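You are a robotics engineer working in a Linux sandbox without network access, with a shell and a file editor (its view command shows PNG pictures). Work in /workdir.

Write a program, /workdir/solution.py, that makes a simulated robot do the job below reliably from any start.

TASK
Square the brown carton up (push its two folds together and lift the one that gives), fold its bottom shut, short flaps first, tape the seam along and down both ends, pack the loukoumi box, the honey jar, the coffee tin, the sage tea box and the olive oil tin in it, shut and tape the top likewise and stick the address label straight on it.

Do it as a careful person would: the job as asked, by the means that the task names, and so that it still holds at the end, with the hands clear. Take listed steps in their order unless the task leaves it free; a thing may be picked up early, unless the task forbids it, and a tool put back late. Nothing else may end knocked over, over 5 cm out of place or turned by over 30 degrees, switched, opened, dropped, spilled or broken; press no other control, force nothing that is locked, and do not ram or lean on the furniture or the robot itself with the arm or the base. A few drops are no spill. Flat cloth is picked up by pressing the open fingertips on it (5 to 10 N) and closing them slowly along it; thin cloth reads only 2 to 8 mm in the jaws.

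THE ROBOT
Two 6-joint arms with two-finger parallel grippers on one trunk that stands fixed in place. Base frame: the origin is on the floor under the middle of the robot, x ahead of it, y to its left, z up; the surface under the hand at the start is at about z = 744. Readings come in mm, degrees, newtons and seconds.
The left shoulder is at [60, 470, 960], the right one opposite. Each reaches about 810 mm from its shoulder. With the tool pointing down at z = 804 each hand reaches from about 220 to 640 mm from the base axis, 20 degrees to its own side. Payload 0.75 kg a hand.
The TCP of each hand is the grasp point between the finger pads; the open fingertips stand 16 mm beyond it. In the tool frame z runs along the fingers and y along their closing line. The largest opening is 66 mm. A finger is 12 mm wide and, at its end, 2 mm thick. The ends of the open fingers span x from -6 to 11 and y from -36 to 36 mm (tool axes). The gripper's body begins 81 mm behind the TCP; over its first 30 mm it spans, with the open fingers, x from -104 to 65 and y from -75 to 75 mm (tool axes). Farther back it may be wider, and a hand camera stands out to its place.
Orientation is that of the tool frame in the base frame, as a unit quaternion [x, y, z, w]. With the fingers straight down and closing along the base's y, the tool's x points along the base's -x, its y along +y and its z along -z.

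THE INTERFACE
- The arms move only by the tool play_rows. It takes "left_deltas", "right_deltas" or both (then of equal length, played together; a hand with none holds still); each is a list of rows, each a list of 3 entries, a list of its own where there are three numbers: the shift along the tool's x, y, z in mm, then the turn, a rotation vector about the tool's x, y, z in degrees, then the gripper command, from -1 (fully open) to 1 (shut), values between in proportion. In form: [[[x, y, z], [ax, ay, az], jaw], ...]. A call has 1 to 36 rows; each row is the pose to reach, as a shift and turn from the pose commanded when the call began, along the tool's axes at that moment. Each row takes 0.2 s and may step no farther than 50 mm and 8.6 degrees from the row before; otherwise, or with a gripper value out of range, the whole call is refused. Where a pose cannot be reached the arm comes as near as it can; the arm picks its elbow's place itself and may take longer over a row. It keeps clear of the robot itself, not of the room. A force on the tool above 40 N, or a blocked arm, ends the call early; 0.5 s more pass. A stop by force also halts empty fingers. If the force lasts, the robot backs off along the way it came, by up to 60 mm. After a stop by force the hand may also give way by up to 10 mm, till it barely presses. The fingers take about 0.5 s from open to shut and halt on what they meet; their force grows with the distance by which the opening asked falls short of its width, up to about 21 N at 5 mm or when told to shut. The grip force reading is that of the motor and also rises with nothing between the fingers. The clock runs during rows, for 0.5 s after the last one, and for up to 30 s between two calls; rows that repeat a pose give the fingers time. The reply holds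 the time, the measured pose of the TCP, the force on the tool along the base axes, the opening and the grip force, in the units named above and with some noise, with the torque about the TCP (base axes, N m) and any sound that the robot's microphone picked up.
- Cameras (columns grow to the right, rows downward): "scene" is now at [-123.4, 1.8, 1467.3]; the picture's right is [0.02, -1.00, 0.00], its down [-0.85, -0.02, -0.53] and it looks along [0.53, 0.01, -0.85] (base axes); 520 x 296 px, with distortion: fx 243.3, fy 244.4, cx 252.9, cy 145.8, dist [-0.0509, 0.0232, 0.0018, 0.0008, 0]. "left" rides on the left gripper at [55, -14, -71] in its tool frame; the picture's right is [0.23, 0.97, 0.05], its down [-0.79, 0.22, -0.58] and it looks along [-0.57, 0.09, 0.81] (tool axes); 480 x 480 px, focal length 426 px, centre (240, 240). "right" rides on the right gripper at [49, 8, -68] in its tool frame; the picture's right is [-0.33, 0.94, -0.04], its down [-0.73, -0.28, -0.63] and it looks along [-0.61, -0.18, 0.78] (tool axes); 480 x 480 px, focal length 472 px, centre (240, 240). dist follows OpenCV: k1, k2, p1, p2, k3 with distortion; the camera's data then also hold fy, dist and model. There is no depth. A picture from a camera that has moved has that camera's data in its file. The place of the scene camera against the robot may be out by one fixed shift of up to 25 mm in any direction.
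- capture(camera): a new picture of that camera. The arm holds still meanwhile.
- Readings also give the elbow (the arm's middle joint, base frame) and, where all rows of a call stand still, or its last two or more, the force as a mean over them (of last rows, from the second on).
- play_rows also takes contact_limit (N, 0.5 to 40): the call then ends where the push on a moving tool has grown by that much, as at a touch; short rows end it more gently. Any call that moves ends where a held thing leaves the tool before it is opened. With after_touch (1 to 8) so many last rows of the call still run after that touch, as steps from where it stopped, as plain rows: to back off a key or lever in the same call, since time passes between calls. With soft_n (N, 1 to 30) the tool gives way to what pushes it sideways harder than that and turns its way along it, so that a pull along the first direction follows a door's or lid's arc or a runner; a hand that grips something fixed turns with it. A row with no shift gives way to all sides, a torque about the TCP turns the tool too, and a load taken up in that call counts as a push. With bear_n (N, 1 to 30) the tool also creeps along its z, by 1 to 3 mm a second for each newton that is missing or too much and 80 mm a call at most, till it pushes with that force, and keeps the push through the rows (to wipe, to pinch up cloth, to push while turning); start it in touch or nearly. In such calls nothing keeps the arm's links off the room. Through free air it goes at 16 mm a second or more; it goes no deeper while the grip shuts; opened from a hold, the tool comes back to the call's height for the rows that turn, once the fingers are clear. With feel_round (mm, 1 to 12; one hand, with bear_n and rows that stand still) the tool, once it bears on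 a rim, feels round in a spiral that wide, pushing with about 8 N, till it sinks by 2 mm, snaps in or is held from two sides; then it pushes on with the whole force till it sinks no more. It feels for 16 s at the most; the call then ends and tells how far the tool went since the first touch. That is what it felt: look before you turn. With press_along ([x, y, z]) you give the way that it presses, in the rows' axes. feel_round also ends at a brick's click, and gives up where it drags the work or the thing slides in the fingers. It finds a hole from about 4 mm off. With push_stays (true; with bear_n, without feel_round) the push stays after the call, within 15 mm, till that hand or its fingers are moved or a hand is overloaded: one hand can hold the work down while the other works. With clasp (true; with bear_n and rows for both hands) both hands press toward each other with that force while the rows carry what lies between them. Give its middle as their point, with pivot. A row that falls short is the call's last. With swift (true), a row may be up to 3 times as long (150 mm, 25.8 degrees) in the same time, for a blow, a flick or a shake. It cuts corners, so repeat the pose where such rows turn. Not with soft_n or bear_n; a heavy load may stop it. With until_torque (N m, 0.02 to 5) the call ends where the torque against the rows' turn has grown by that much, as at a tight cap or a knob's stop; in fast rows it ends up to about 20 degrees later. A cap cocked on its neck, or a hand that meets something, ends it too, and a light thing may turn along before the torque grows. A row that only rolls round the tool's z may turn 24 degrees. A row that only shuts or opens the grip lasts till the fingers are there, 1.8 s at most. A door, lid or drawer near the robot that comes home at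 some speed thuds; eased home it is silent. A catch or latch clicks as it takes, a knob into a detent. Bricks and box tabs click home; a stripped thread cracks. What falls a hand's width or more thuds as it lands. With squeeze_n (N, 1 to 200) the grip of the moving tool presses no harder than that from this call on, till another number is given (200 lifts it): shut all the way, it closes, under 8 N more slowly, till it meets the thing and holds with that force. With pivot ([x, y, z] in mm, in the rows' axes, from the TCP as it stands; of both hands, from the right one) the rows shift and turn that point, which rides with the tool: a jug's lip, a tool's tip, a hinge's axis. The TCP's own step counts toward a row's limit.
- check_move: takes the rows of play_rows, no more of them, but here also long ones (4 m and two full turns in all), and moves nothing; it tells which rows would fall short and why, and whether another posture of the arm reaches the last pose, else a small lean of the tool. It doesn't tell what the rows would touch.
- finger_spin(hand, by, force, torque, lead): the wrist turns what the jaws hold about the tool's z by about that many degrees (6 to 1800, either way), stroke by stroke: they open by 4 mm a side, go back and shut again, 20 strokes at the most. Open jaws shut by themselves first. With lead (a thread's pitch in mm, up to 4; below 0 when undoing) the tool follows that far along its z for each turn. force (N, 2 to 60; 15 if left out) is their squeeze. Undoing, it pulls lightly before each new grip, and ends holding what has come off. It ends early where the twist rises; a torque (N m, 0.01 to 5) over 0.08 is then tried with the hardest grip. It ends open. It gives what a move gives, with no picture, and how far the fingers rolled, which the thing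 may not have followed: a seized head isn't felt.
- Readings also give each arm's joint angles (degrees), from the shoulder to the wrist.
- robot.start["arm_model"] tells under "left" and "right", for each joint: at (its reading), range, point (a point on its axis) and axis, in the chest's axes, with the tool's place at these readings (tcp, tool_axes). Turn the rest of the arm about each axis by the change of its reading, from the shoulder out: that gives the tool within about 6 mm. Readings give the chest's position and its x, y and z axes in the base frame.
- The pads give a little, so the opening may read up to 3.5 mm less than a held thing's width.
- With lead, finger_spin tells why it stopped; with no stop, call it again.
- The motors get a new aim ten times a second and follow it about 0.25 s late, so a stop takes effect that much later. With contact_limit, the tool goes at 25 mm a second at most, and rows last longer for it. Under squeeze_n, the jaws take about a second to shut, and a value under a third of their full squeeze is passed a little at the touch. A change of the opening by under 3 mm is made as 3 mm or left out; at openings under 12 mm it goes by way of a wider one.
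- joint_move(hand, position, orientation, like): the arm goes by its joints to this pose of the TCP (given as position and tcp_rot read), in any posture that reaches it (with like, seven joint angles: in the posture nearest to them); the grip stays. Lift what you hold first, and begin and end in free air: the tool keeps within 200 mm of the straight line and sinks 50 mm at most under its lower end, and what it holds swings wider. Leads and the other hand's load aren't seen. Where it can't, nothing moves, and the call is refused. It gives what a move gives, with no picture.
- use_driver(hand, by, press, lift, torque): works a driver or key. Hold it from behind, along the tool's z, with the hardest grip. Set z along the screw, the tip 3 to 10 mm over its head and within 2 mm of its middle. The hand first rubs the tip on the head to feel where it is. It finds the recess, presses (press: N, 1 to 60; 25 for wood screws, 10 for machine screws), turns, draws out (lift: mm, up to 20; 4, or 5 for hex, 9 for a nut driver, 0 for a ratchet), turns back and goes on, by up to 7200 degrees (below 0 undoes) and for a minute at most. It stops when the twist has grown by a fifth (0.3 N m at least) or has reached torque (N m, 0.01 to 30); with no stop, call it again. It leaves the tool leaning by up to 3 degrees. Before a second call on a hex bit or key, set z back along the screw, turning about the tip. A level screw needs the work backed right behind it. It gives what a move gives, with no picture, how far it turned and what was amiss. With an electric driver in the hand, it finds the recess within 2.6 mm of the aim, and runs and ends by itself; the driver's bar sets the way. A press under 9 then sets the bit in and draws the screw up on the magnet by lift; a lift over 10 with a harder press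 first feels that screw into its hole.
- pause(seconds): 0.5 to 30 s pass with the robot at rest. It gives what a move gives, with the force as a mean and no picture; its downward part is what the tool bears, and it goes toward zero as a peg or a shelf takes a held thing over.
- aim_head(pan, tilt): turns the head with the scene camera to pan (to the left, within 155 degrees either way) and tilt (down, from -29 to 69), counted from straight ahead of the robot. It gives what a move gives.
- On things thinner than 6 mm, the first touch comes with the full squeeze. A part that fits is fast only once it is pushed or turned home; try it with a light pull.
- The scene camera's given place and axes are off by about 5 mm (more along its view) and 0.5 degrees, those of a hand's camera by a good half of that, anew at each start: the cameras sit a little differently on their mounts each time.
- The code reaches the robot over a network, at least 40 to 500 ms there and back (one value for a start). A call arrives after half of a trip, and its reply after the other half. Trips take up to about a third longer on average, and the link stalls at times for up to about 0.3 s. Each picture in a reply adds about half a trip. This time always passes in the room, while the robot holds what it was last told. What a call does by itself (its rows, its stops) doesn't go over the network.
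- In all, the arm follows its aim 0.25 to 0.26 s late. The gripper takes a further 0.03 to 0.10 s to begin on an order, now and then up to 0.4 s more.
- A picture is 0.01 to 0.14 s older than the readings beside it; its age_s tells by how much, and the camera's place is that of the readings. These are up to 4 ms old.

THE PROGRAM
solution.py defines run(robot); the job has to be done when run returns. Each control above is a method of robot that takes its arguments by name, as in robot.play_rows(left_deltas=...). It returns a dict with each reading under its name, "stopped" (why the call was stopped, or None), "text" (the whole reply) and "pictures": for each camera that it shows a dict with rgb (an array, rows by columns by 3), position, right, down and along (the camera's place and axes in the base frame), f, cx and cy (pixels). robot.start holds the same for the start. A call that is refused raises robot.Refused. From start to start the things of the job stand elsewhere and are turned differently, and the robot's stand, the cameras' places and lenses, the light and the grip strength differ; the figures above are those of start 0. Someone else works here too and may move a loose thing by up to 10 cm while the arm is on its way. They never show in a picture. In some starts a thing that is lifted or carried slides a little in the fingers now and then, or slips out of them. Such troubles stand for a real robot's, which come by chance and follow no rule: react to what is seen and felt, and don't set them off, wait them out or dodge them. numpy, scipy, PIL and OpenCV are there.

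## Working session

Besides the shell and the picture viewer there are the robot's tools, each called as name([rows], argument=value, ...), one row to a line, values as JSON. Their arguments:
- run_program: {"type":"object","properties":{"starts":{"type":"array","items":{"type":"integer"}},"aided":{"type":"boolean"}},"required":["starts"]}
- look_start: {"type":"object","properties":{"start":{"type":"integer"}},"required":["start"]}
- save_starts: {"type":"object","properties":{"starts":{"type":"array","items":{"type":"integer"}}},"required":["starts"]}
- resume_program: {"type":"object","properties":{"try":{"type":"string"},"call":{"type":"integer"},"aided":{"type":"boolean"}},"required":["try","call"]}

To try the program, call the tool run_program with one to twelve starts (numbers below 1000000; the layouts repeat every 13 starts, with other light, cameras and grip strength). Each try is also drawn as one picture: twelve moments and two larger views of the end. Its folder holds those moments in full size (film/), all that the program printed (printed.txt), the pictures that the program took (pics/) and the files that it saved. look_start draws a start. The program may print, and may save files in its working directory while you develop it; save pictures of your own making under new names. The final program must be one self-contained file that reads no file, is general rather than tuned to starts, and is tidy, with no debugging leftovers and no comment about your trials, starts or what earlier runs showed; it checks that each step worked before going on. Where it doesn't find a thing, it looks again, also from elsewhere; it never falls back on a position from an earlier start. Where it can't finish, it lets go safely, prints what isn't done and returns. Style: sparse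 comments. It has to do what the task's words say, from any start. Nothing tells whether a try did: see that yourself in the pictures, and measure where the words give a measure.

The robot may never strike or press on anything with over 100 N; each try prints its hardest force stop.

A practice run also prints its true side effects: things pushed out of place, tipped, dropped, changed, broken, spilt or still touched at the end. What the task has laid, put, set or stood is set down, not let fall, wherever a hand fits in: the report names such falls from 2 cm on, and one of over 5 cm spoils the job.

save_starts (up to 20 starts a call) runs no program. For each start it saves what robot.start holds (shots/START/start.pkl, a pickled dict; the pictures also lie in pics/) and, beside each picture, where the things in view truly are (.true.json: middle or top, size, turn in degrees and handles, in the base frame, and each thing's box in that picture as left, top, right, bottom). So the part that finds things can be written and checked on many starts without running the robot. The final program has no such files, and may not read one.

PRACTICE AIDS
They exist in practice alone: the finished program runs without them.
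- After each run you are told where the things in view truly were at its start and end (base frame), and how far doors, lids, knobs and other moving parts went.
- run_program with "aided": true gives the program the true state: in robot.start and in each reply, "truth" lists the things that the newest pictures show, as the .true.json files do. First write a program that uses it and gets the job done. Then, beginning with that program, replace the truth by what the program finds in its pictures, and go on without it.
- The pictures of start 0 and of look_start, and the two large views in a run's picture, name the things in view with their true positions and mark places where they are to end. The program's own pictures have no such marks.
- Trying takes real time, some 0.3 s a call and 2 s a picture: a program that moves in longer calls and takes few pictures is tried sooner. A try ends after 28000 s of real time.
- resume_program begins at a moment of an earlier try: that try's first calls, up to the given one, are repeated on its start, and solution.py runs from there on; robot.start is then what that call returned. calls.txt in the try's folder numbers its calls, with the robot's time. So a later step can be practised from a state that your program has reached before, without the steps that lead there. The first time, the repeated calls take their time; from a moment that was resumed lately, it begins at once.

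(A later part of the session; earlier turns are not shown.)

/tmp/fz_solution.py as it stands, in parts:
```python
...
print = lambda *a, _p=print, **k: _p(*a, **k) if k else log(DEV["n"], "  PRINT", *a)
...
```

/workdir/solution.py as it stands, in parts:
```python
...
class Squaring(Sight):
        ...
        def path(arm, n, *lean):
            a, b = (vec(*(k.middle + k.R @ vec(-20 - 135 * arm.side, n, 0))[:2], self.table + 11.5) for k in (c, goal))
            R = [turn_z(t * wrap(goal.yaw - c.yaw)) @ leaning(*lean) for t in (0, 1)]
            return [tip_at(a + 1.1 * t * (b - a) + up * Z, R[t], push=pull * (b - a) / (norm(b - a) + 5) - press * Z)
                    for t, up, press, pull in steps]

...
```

View /workdir/v/ends154.png

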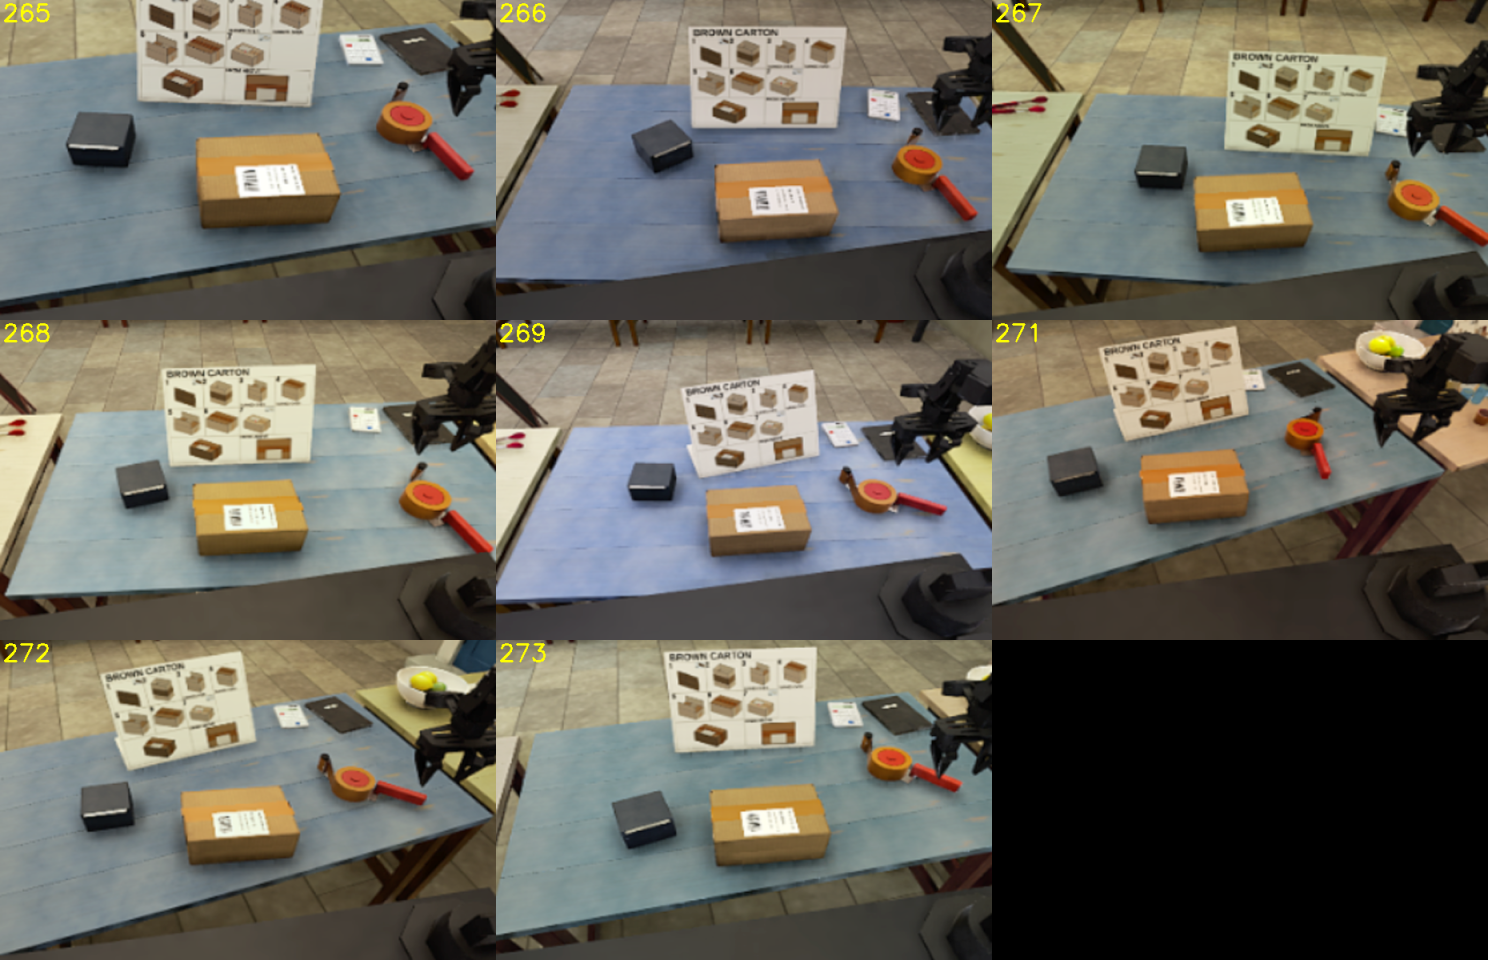

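View /workdir/v/b.png

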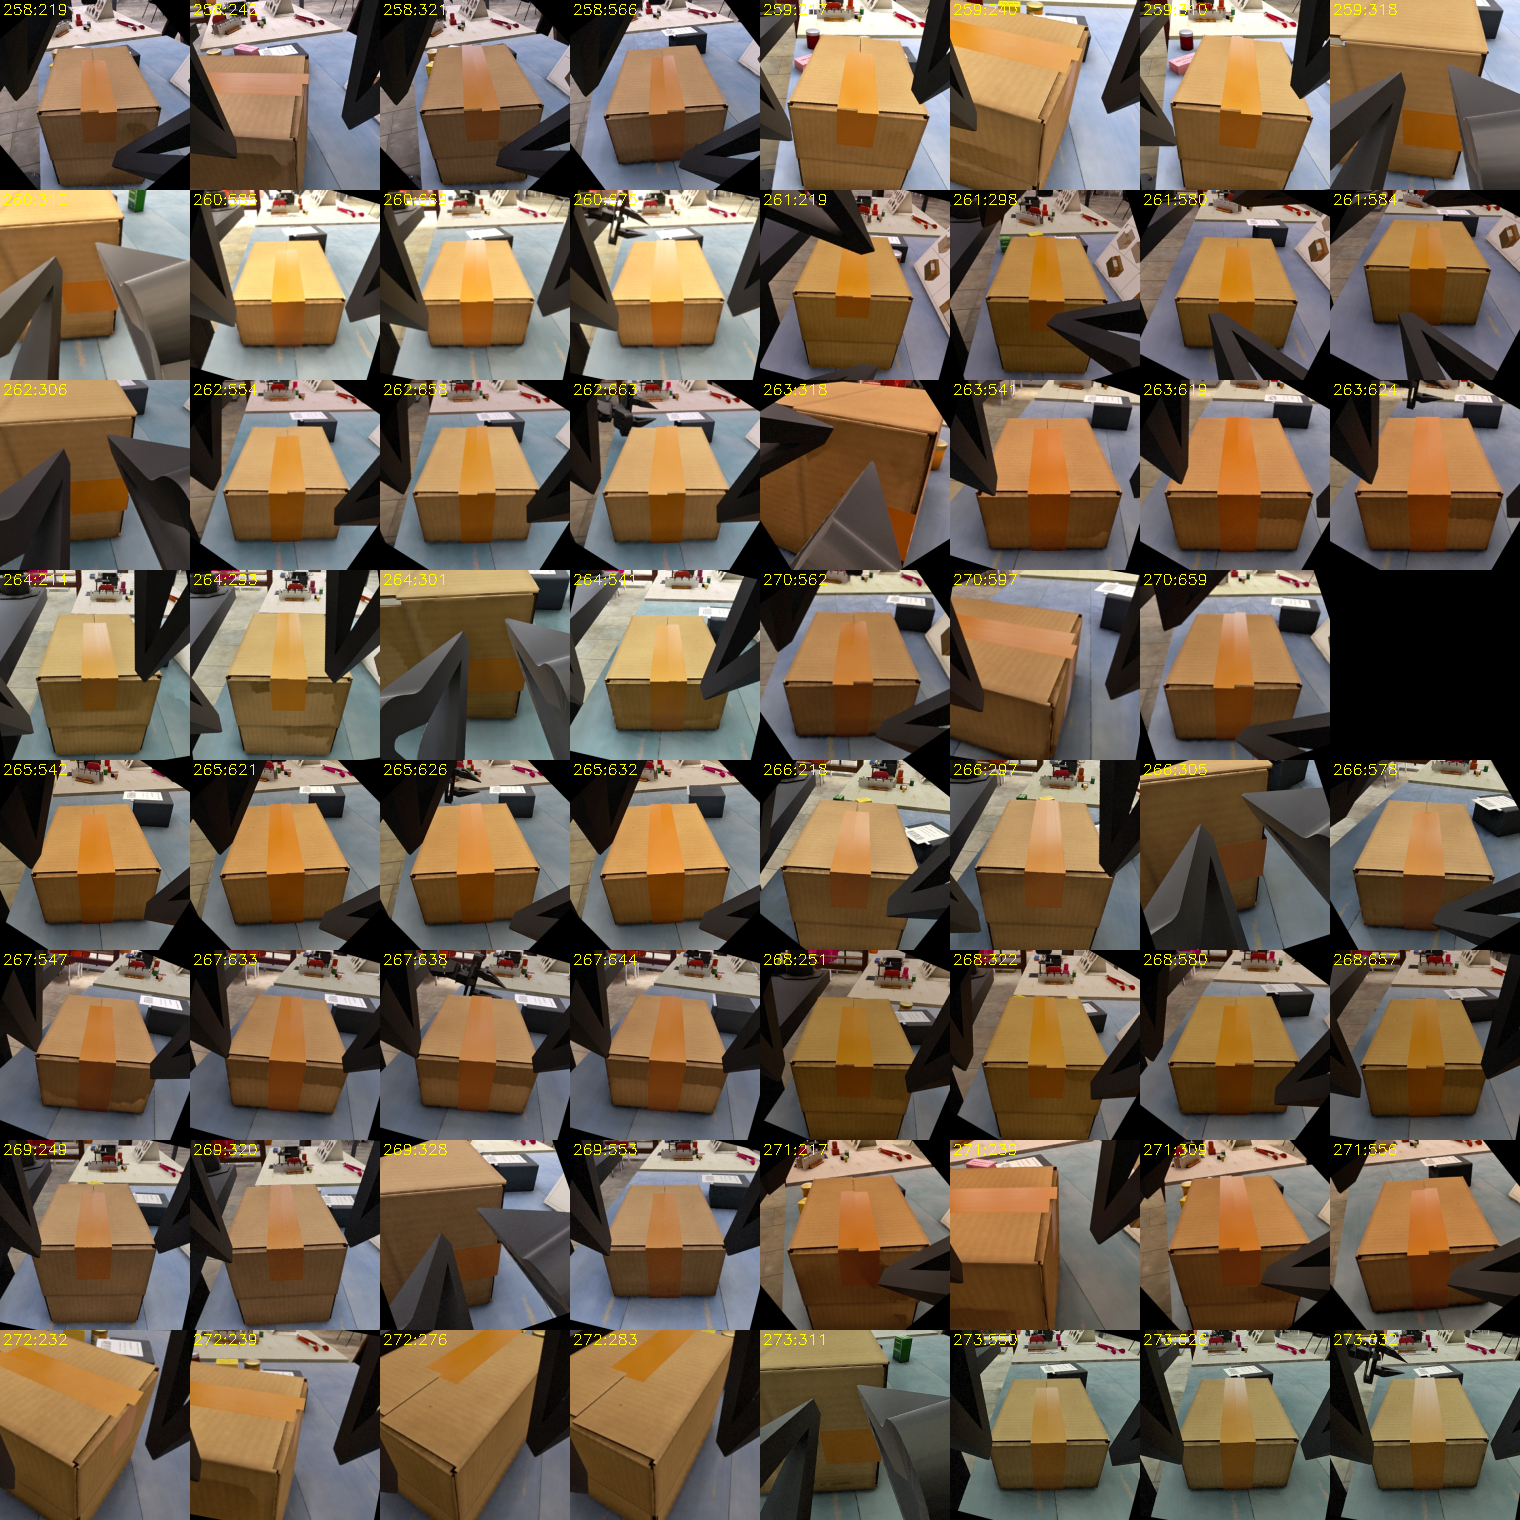

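```bash
cd /workdir && cat > t9.py <<'E'
import glob,json,os,cv2,numpy as np
rows=[]
for d in sorted(glob.glob('runs/15[34]_start*')):
    F=sorted(glob.glob(d+'/pics/*_right.png'),key=lambda f:int(os.path.basename(f).split('_')[0]))[13:];ims=[]
    J=[json.load(open(f[:-3]+'json')) for f in F]
    gun=[-0.95<j['along'][2]<-0.7 and (np.array(j['position'])+np.array(j['along'])*(770-j['position'][2])/j['along'][2])[1]<-420 for j in J]
    for k,(f,j) in enumerate(zip(F,J)):
        if k>1 and gun[k-1] and gun[k-2] and not gun[k] and j['along'][1]>0.5:
            R=np.column_stack([j[k] for k in('right','down','along')]);im=cv2.imread(f)
            M=cv2.getRotationMatrix2D((240,240),np.degrees(np.arctan2(R[2,0],-R[2,1])),1.1);im=cv2.warpAffine(im,M,(480,480))
            im=cv2.resize((255*(im/255.)**.75).astype(np.uint8),(190,190),interpolation=cv2.INTER_AREA);cv2.putText(im,d[-3:]+':'+os.path.basename(f)[:3],(2,14),0,.5,(0,255,255));ims.append(im)
    print(d[-3:],len(ims))
    rows.append(np.hstack((ims+[np.zeros((190,190,3),np.uint8)]*4)[:4]))
cv2.imwrite('v/c.png',np.vstack([np.hstack(rows[i:i+2]) for i in range(0,16,2)]))
E
python3 t9.py | tr '\n' ';'; echo; cmp solution.py runs/153_start258/solution.py && cmp solution.py runs/154_start273/solution.py && echo same_as_tested; grep -nE "open\(|pickle|imread|imwrite|truth|DEV|debug|spy|sleep" solution.py; head -30 solution.py; grep -n "print(" solution.py; grep -n "#" solution.py | cut -c1-150; grep -H . runs/15[34]_start*/printed.txt | cut -c1-170
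```

```text
258 0;259 0;260 0;261 0;262 0;263 0;264 0;270 0;265 0;266 0;267 0;268 0;269 0;271 0;272 0;273 0;
same_as_tested
"""Squares up a carton, shuts and tapes its bottom, packs five goods, shuts and tapes its top and labels it.

Units are mm, degrees and newtons. Poses are true ones in the base frame, as found by the calibration."""
import re
from contextlib import suppress
from copy import copy
from itertools import product

import cv2
import numpy as np
from scipy.optimize import least_squares
from scipy.spatial.transform import Rotation

X, Y, Z = np.eye(3)
SIDE = {"left": 1.0, "right": -1.0}


def vec(*a):
    return np.array(a, float)


def grid(*axes):
    return np.array(list(product(*axes)), float)


def unit(v):
    v = np.asarray(v, float)
    return v / np.linalg.norm(v)


1879:            print(f"The {thing.name} has slipped into the carton.")
2517:                print(f"Once more, as {why}.")
2732:        print(f"Stopped, as {why}. Not done: {', '.join(to_do)}.")
152:# ---------------------------------------------------------------- calibration
154:# Joint zeros, shoulder shift, bending of three joints, camera shift and camera turn.
300:# ---------------------------------------------------------------- motion
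311:SAG = vec(0, .17, .09, .75, .48, 1.5)          # degrees per N m of the arm's own weight
312:GIVE = vec(.7, .25, .2, .9, .7, 2.5)           # degrees per N m of outer load
313:RUB = vec(.12, .31, .39, .25, .25, .25)        # degrees by which a joint trails
490:                # A flap that gives way between the fingers ends the call like a lost load.
515:# ---------------------------------------------------------------- planning
535:PLATFORM = Box((-150, 0, 730), np.eye(3), (670, 1470, 266))    # with the margin that the robot keeps from it
536:STRIDE = vec(.6, .6, .5, .2, .25, .15)                          # checks for each degree that a joint turns
591:        c, as_read = np.float32([c, as_read - arm.trim[6:9]])    # the robot avoids its body by its readings
759:# ---------------------------------------------------------------- the carton
883:# ---------------------------------------------------------------- fitting shapes to pictures
885:# Log red/green, log blue/green and log brightness, counted from a usual table's: means, then spreads.
926:        cut = view.rgb[..., 0] > 249    # over-exposed red is truly brighter
951:    covered = False    # whether the last part is unpainted and in front of the others
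1128:# Usual size and paints.
1136:# In the gun's own axes: toward the nose, toward the roll's side and up, from the table under its middle.
1142:GUN_RESTS = {0: 0, 180: 4, -90: 21, 90: 7.5}    # by how much its nose points up when it lies rolled so far
1144:FRINGE = 1.7    # by which things are larger than their paint
1218:# ---------------------------------------------------------------- looking
1220:# Postures from which the hands see the table with their joints spread widely.
1551:# ---------------------------------------------------------------- squaring up
1553:# Opening, lift of the right fold and push between the folds.
1690:# ---------------------------------------------------------------- moving the carton
1815:# ---------------------------------------------------------------- packing
1817:# Each thing's place in the carton (along, across), and the heading, tilt and sideways lean with which the hand fits in.
2048:# ---------------------------------------------------------------- shutting
2051:TAPER = 0.4    # of a finger's back
2191:# ---------------------------------------------------------------- taping
2379:# ---------------------------------------------------------------- the label
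runs/153_start260/printed.txt:Once more, as the honey jar has moved.
runs/153_start261/printed.txt:Once more, as the coffee tin has moved.
runs/154_start266/printed.txt:Once more, as the coffee tin has moved.
runs/154_start268/printed.txt:Once more, as a move ended early (right hand out of reach, approached as far as the arm can).
runs/154_start268/printed.txt:Once more, as the loukoumi box has moved.
runs/154_start269/printed.txt:Once more, as a move ended early (stopped in row 23 (right hand): the force on the tool passed its limit at 40 N (the readings are from afte
runs/154_start272/printed.txt:Once more, as a move ended early (left hand out of reach, approached as far as the arm can).
```

View /workdir/v/c.png

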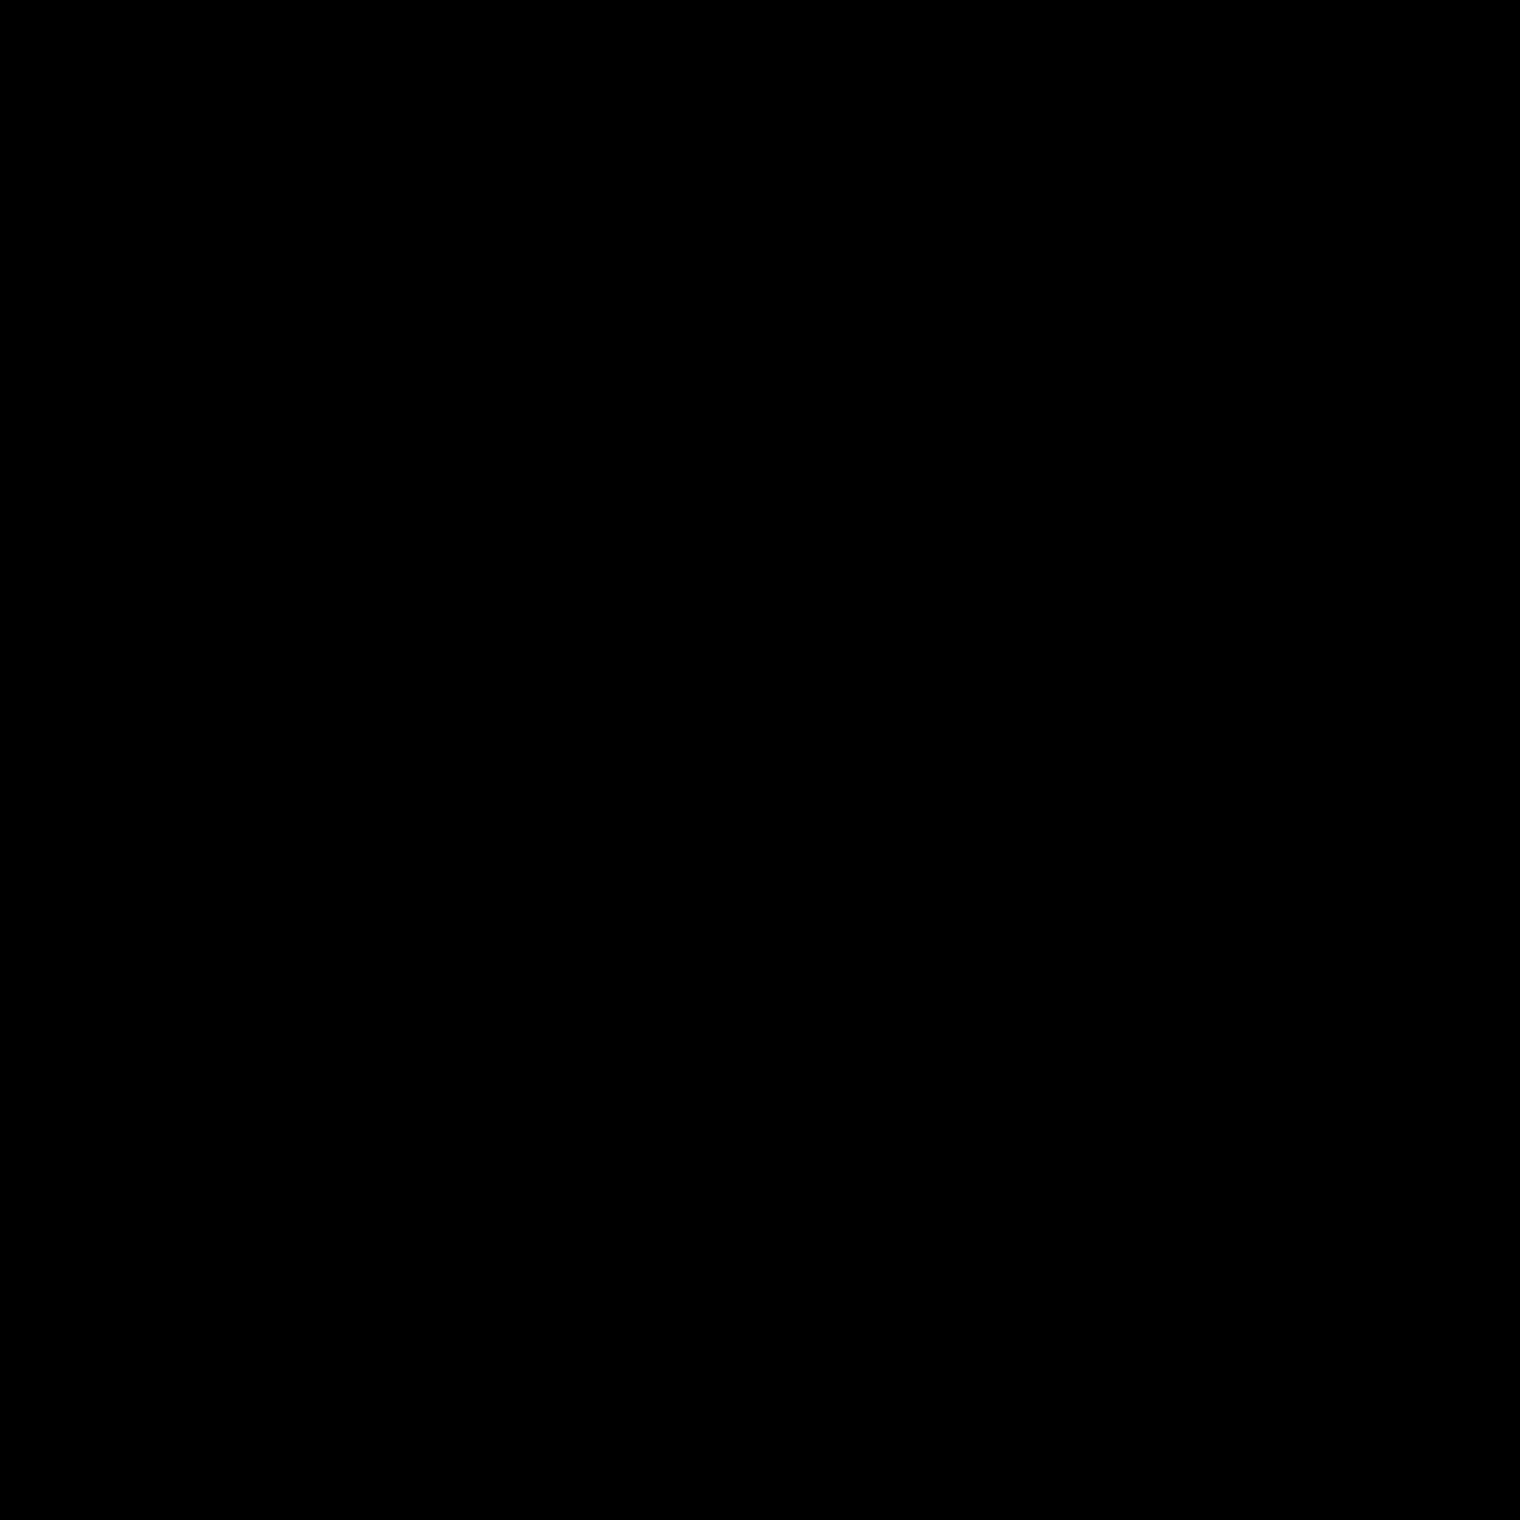

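```bash
cd /workdir && cat > t9.py <<'E'
import glob,json,os,cv2,numpy as np
rows=[]
for d in sorted(glob.glob('runs/15[34]_start*')):
    F=sorted(glob.glob(d+'/pics/*_right.png'),key=lambda f:int(os.path.basename(f).split('_')[0]))[13:];ims=[]
    J=[json.load(open(f[:-3]+'json')) for f in F];I=[cv2.imread(f) for f in F]
    red=[((i[...,2]>2.6*i[...,1].astype(float))&(i[...,2]>50)&(i[...,0]>0.6*i[...,1])).mean()>0.03 for i in I]
    for k,(f,j,im) in enumerate(zip(F,J,I)):
        if k>1 and red[k-1] and red[k-2] and not red[k] and j['along'][1]>0.45 and j['position'][1]<-280:
            R=np.column_stack([j[k] for k in('right','down','along')])
            M=cv2.getRotationMatrix2D((240,240),np.degrees(np.arctan2(R[2,0],-R[2,1])),1.1);im=cv2.warpAffine(im,M,(480,480))
            im=cv2.resize((255*(im/255.)**.75).astype(np.uint8),(190,190),interpolation=cv2.INTER_AREA);cv2.putText(im,d[-3:]+':'+os.path.basename(f)[:3],(2,14),0,.5,(0,255,255));ims.append(im)
    print(d[-3:],len(ims))
    rows.append(np.hstack((ims+[np.zeros((190,190,3),np.uint8)]*4)[:4]))
cv2.imwrite('v/d.png',np.vstack([np.hstack(rows[i:i+2]) for i in range(0,16,2)]))
E
python3 t9.py | tr '\n' ';'
```

```text
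258 4;259 0;260 0;261 0;262 0;263 0;264 4;270 4;265 4;266 0;267 0;268 0;269 4;271 4;272 0;273 4;
```

View /workdir/v/d.png

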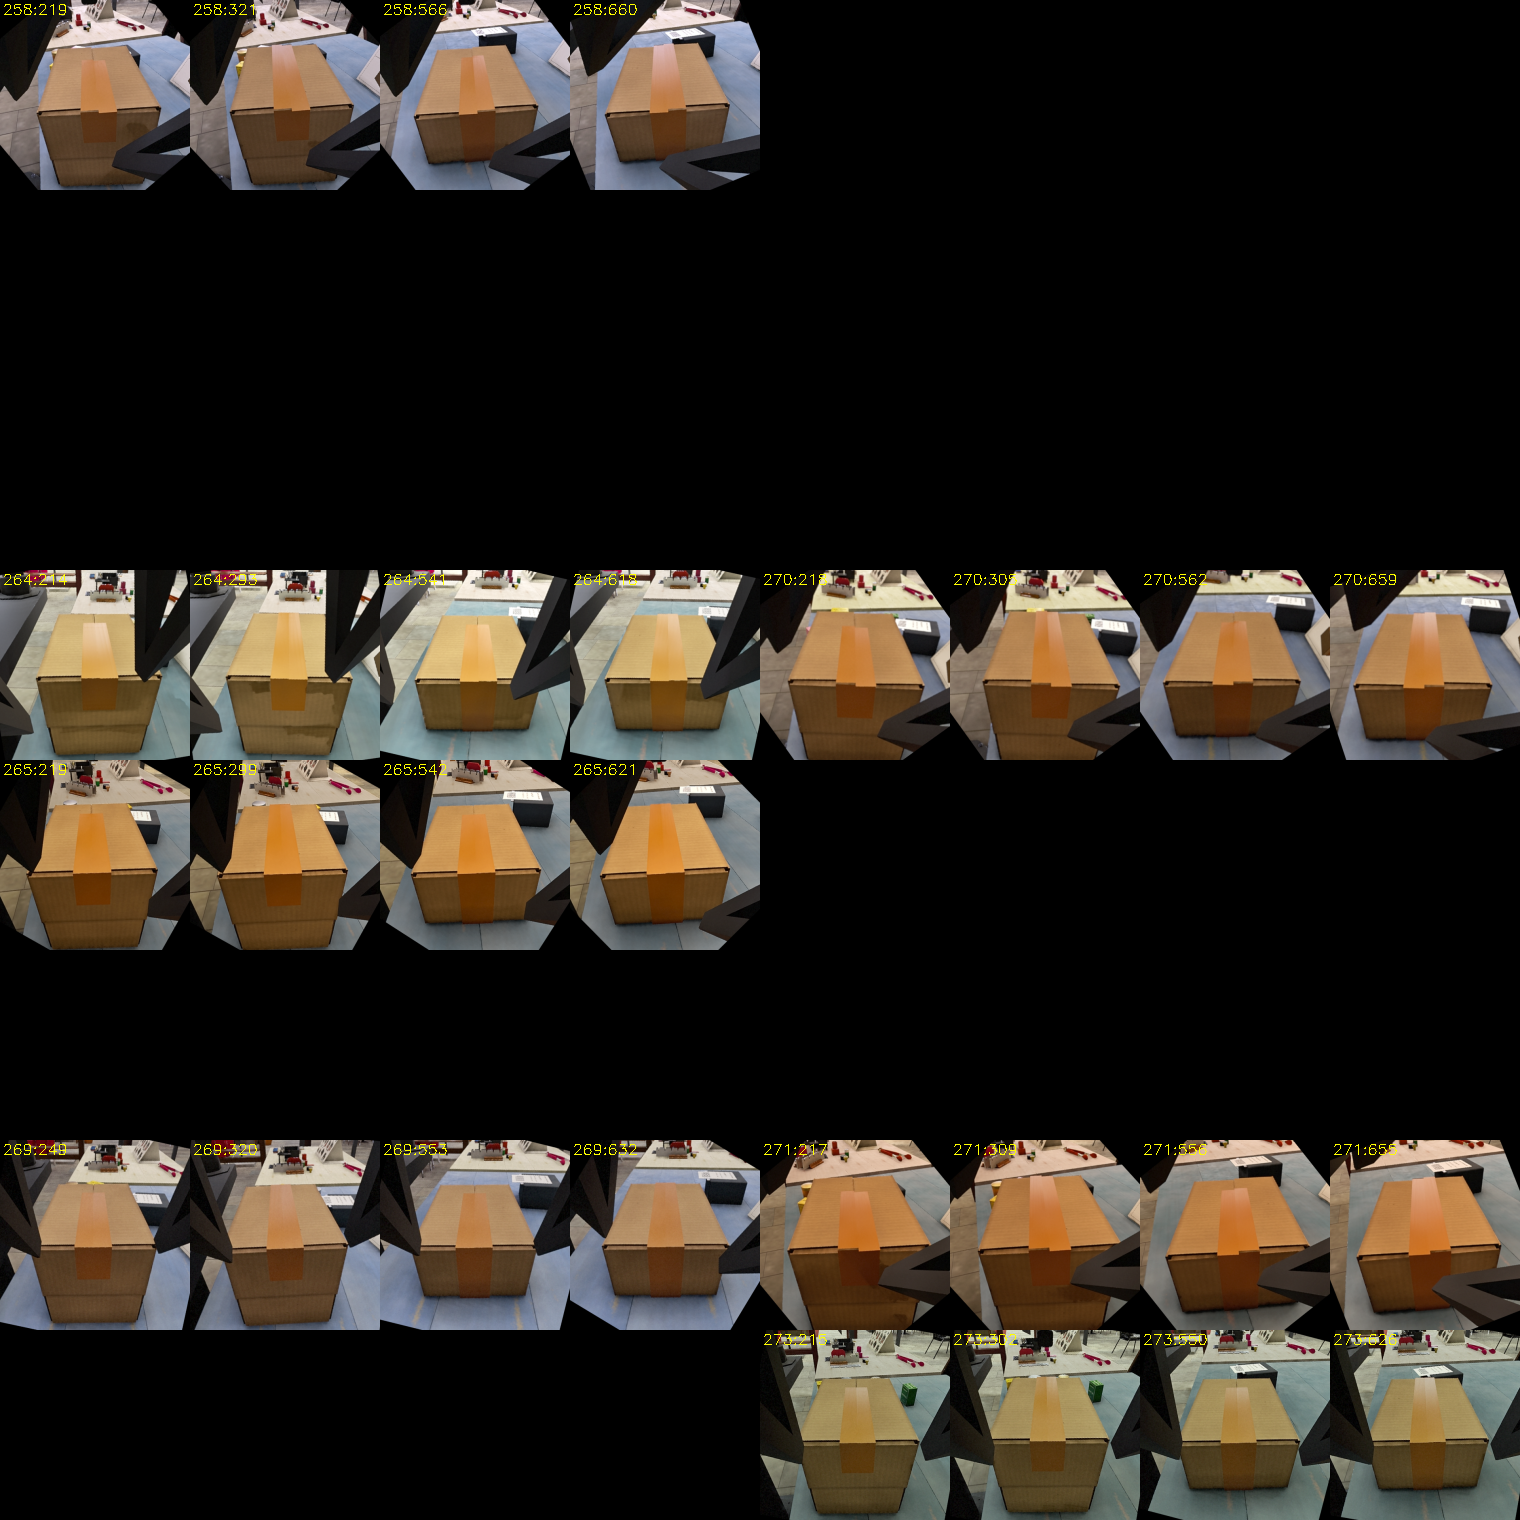

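```bash
cd /workdir && sed -i "s/(i\[...,2\]>2.6\*i\[...,1\].astype(float))&(i\[...,2\]>50)&(i\[...,0\]>0.6\*i\[...,1\])).mean()>0.03/(i[...,2]>2.3*i[...,1].astype(float))\&(i[...,2]>25)\&(i[...,0]>0.4*i[...,1]-3)).mean()>0.02/; s/ and not red\[k\] and/ and j['along'][2]>-0.8 and/; s/for d in sorted(glob.glob('runs\/15\[34\]_start\*')):/for d in [glob.glob(f'runs\/15[34]_start{s}')[0] for s in (259,260,261,262,263,266,267,268,272)]:/; s/^cv2.imwrite.*/rows.append(0*rows[0]);cv2.imwrite('v\/e.png',np.vstack([np.hstack(rows[i:i+2]) for i in range(0,10,2)]))/" t9.py && python3 t9.py | tr '\n' ';'
```

```text
259 4;260 4;261 4;262 4;263 4;266 4;267 5;268 7;272 4;
```

View /workdir/v/e.png

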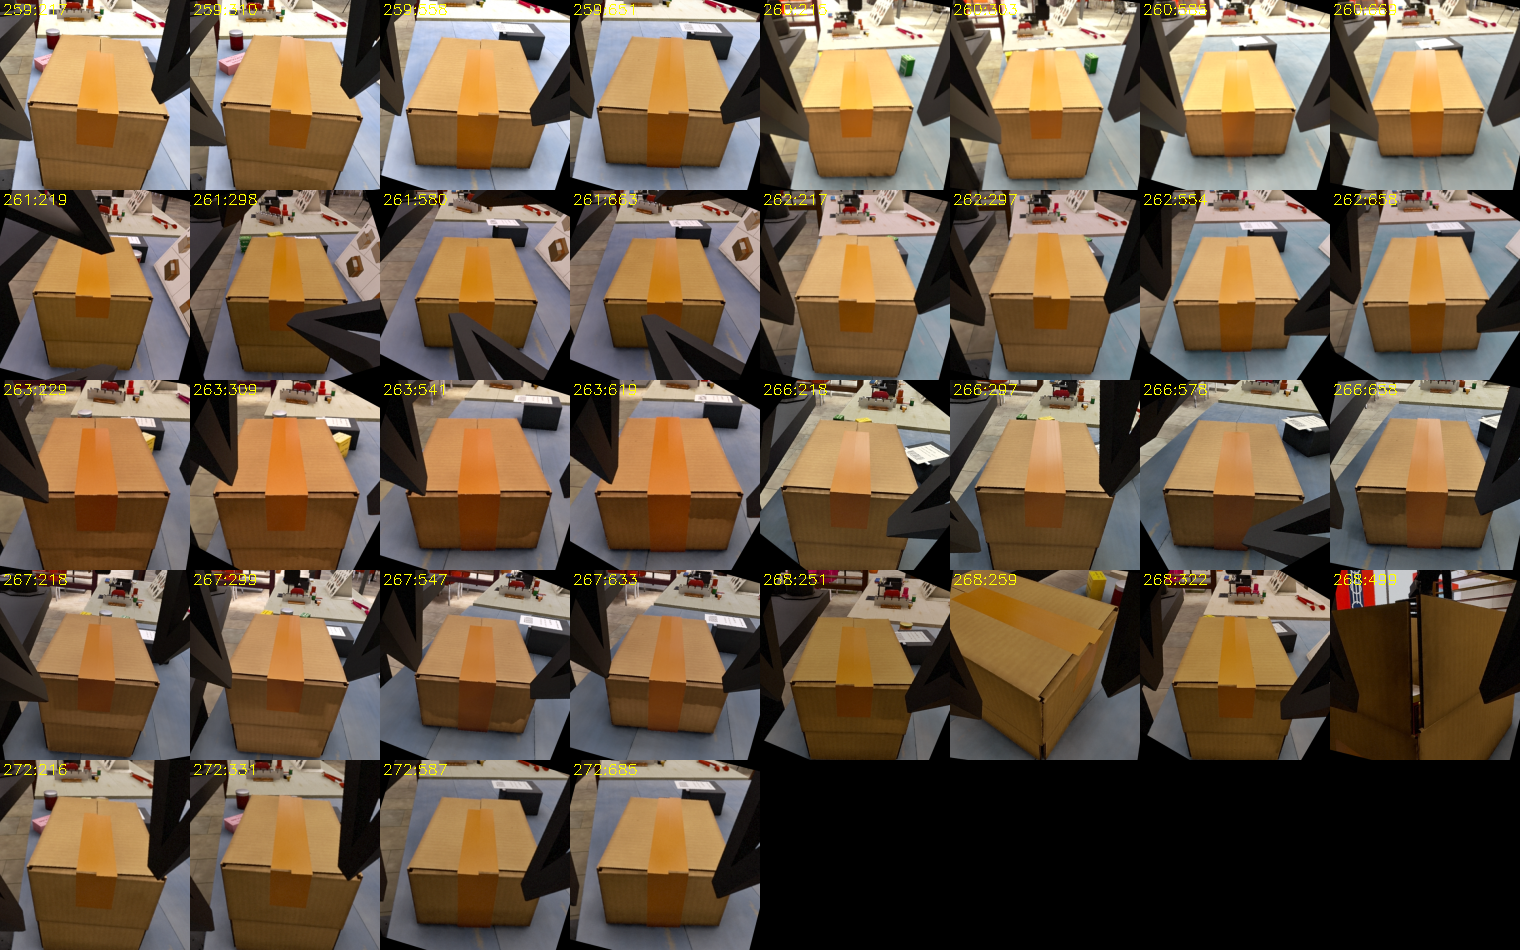

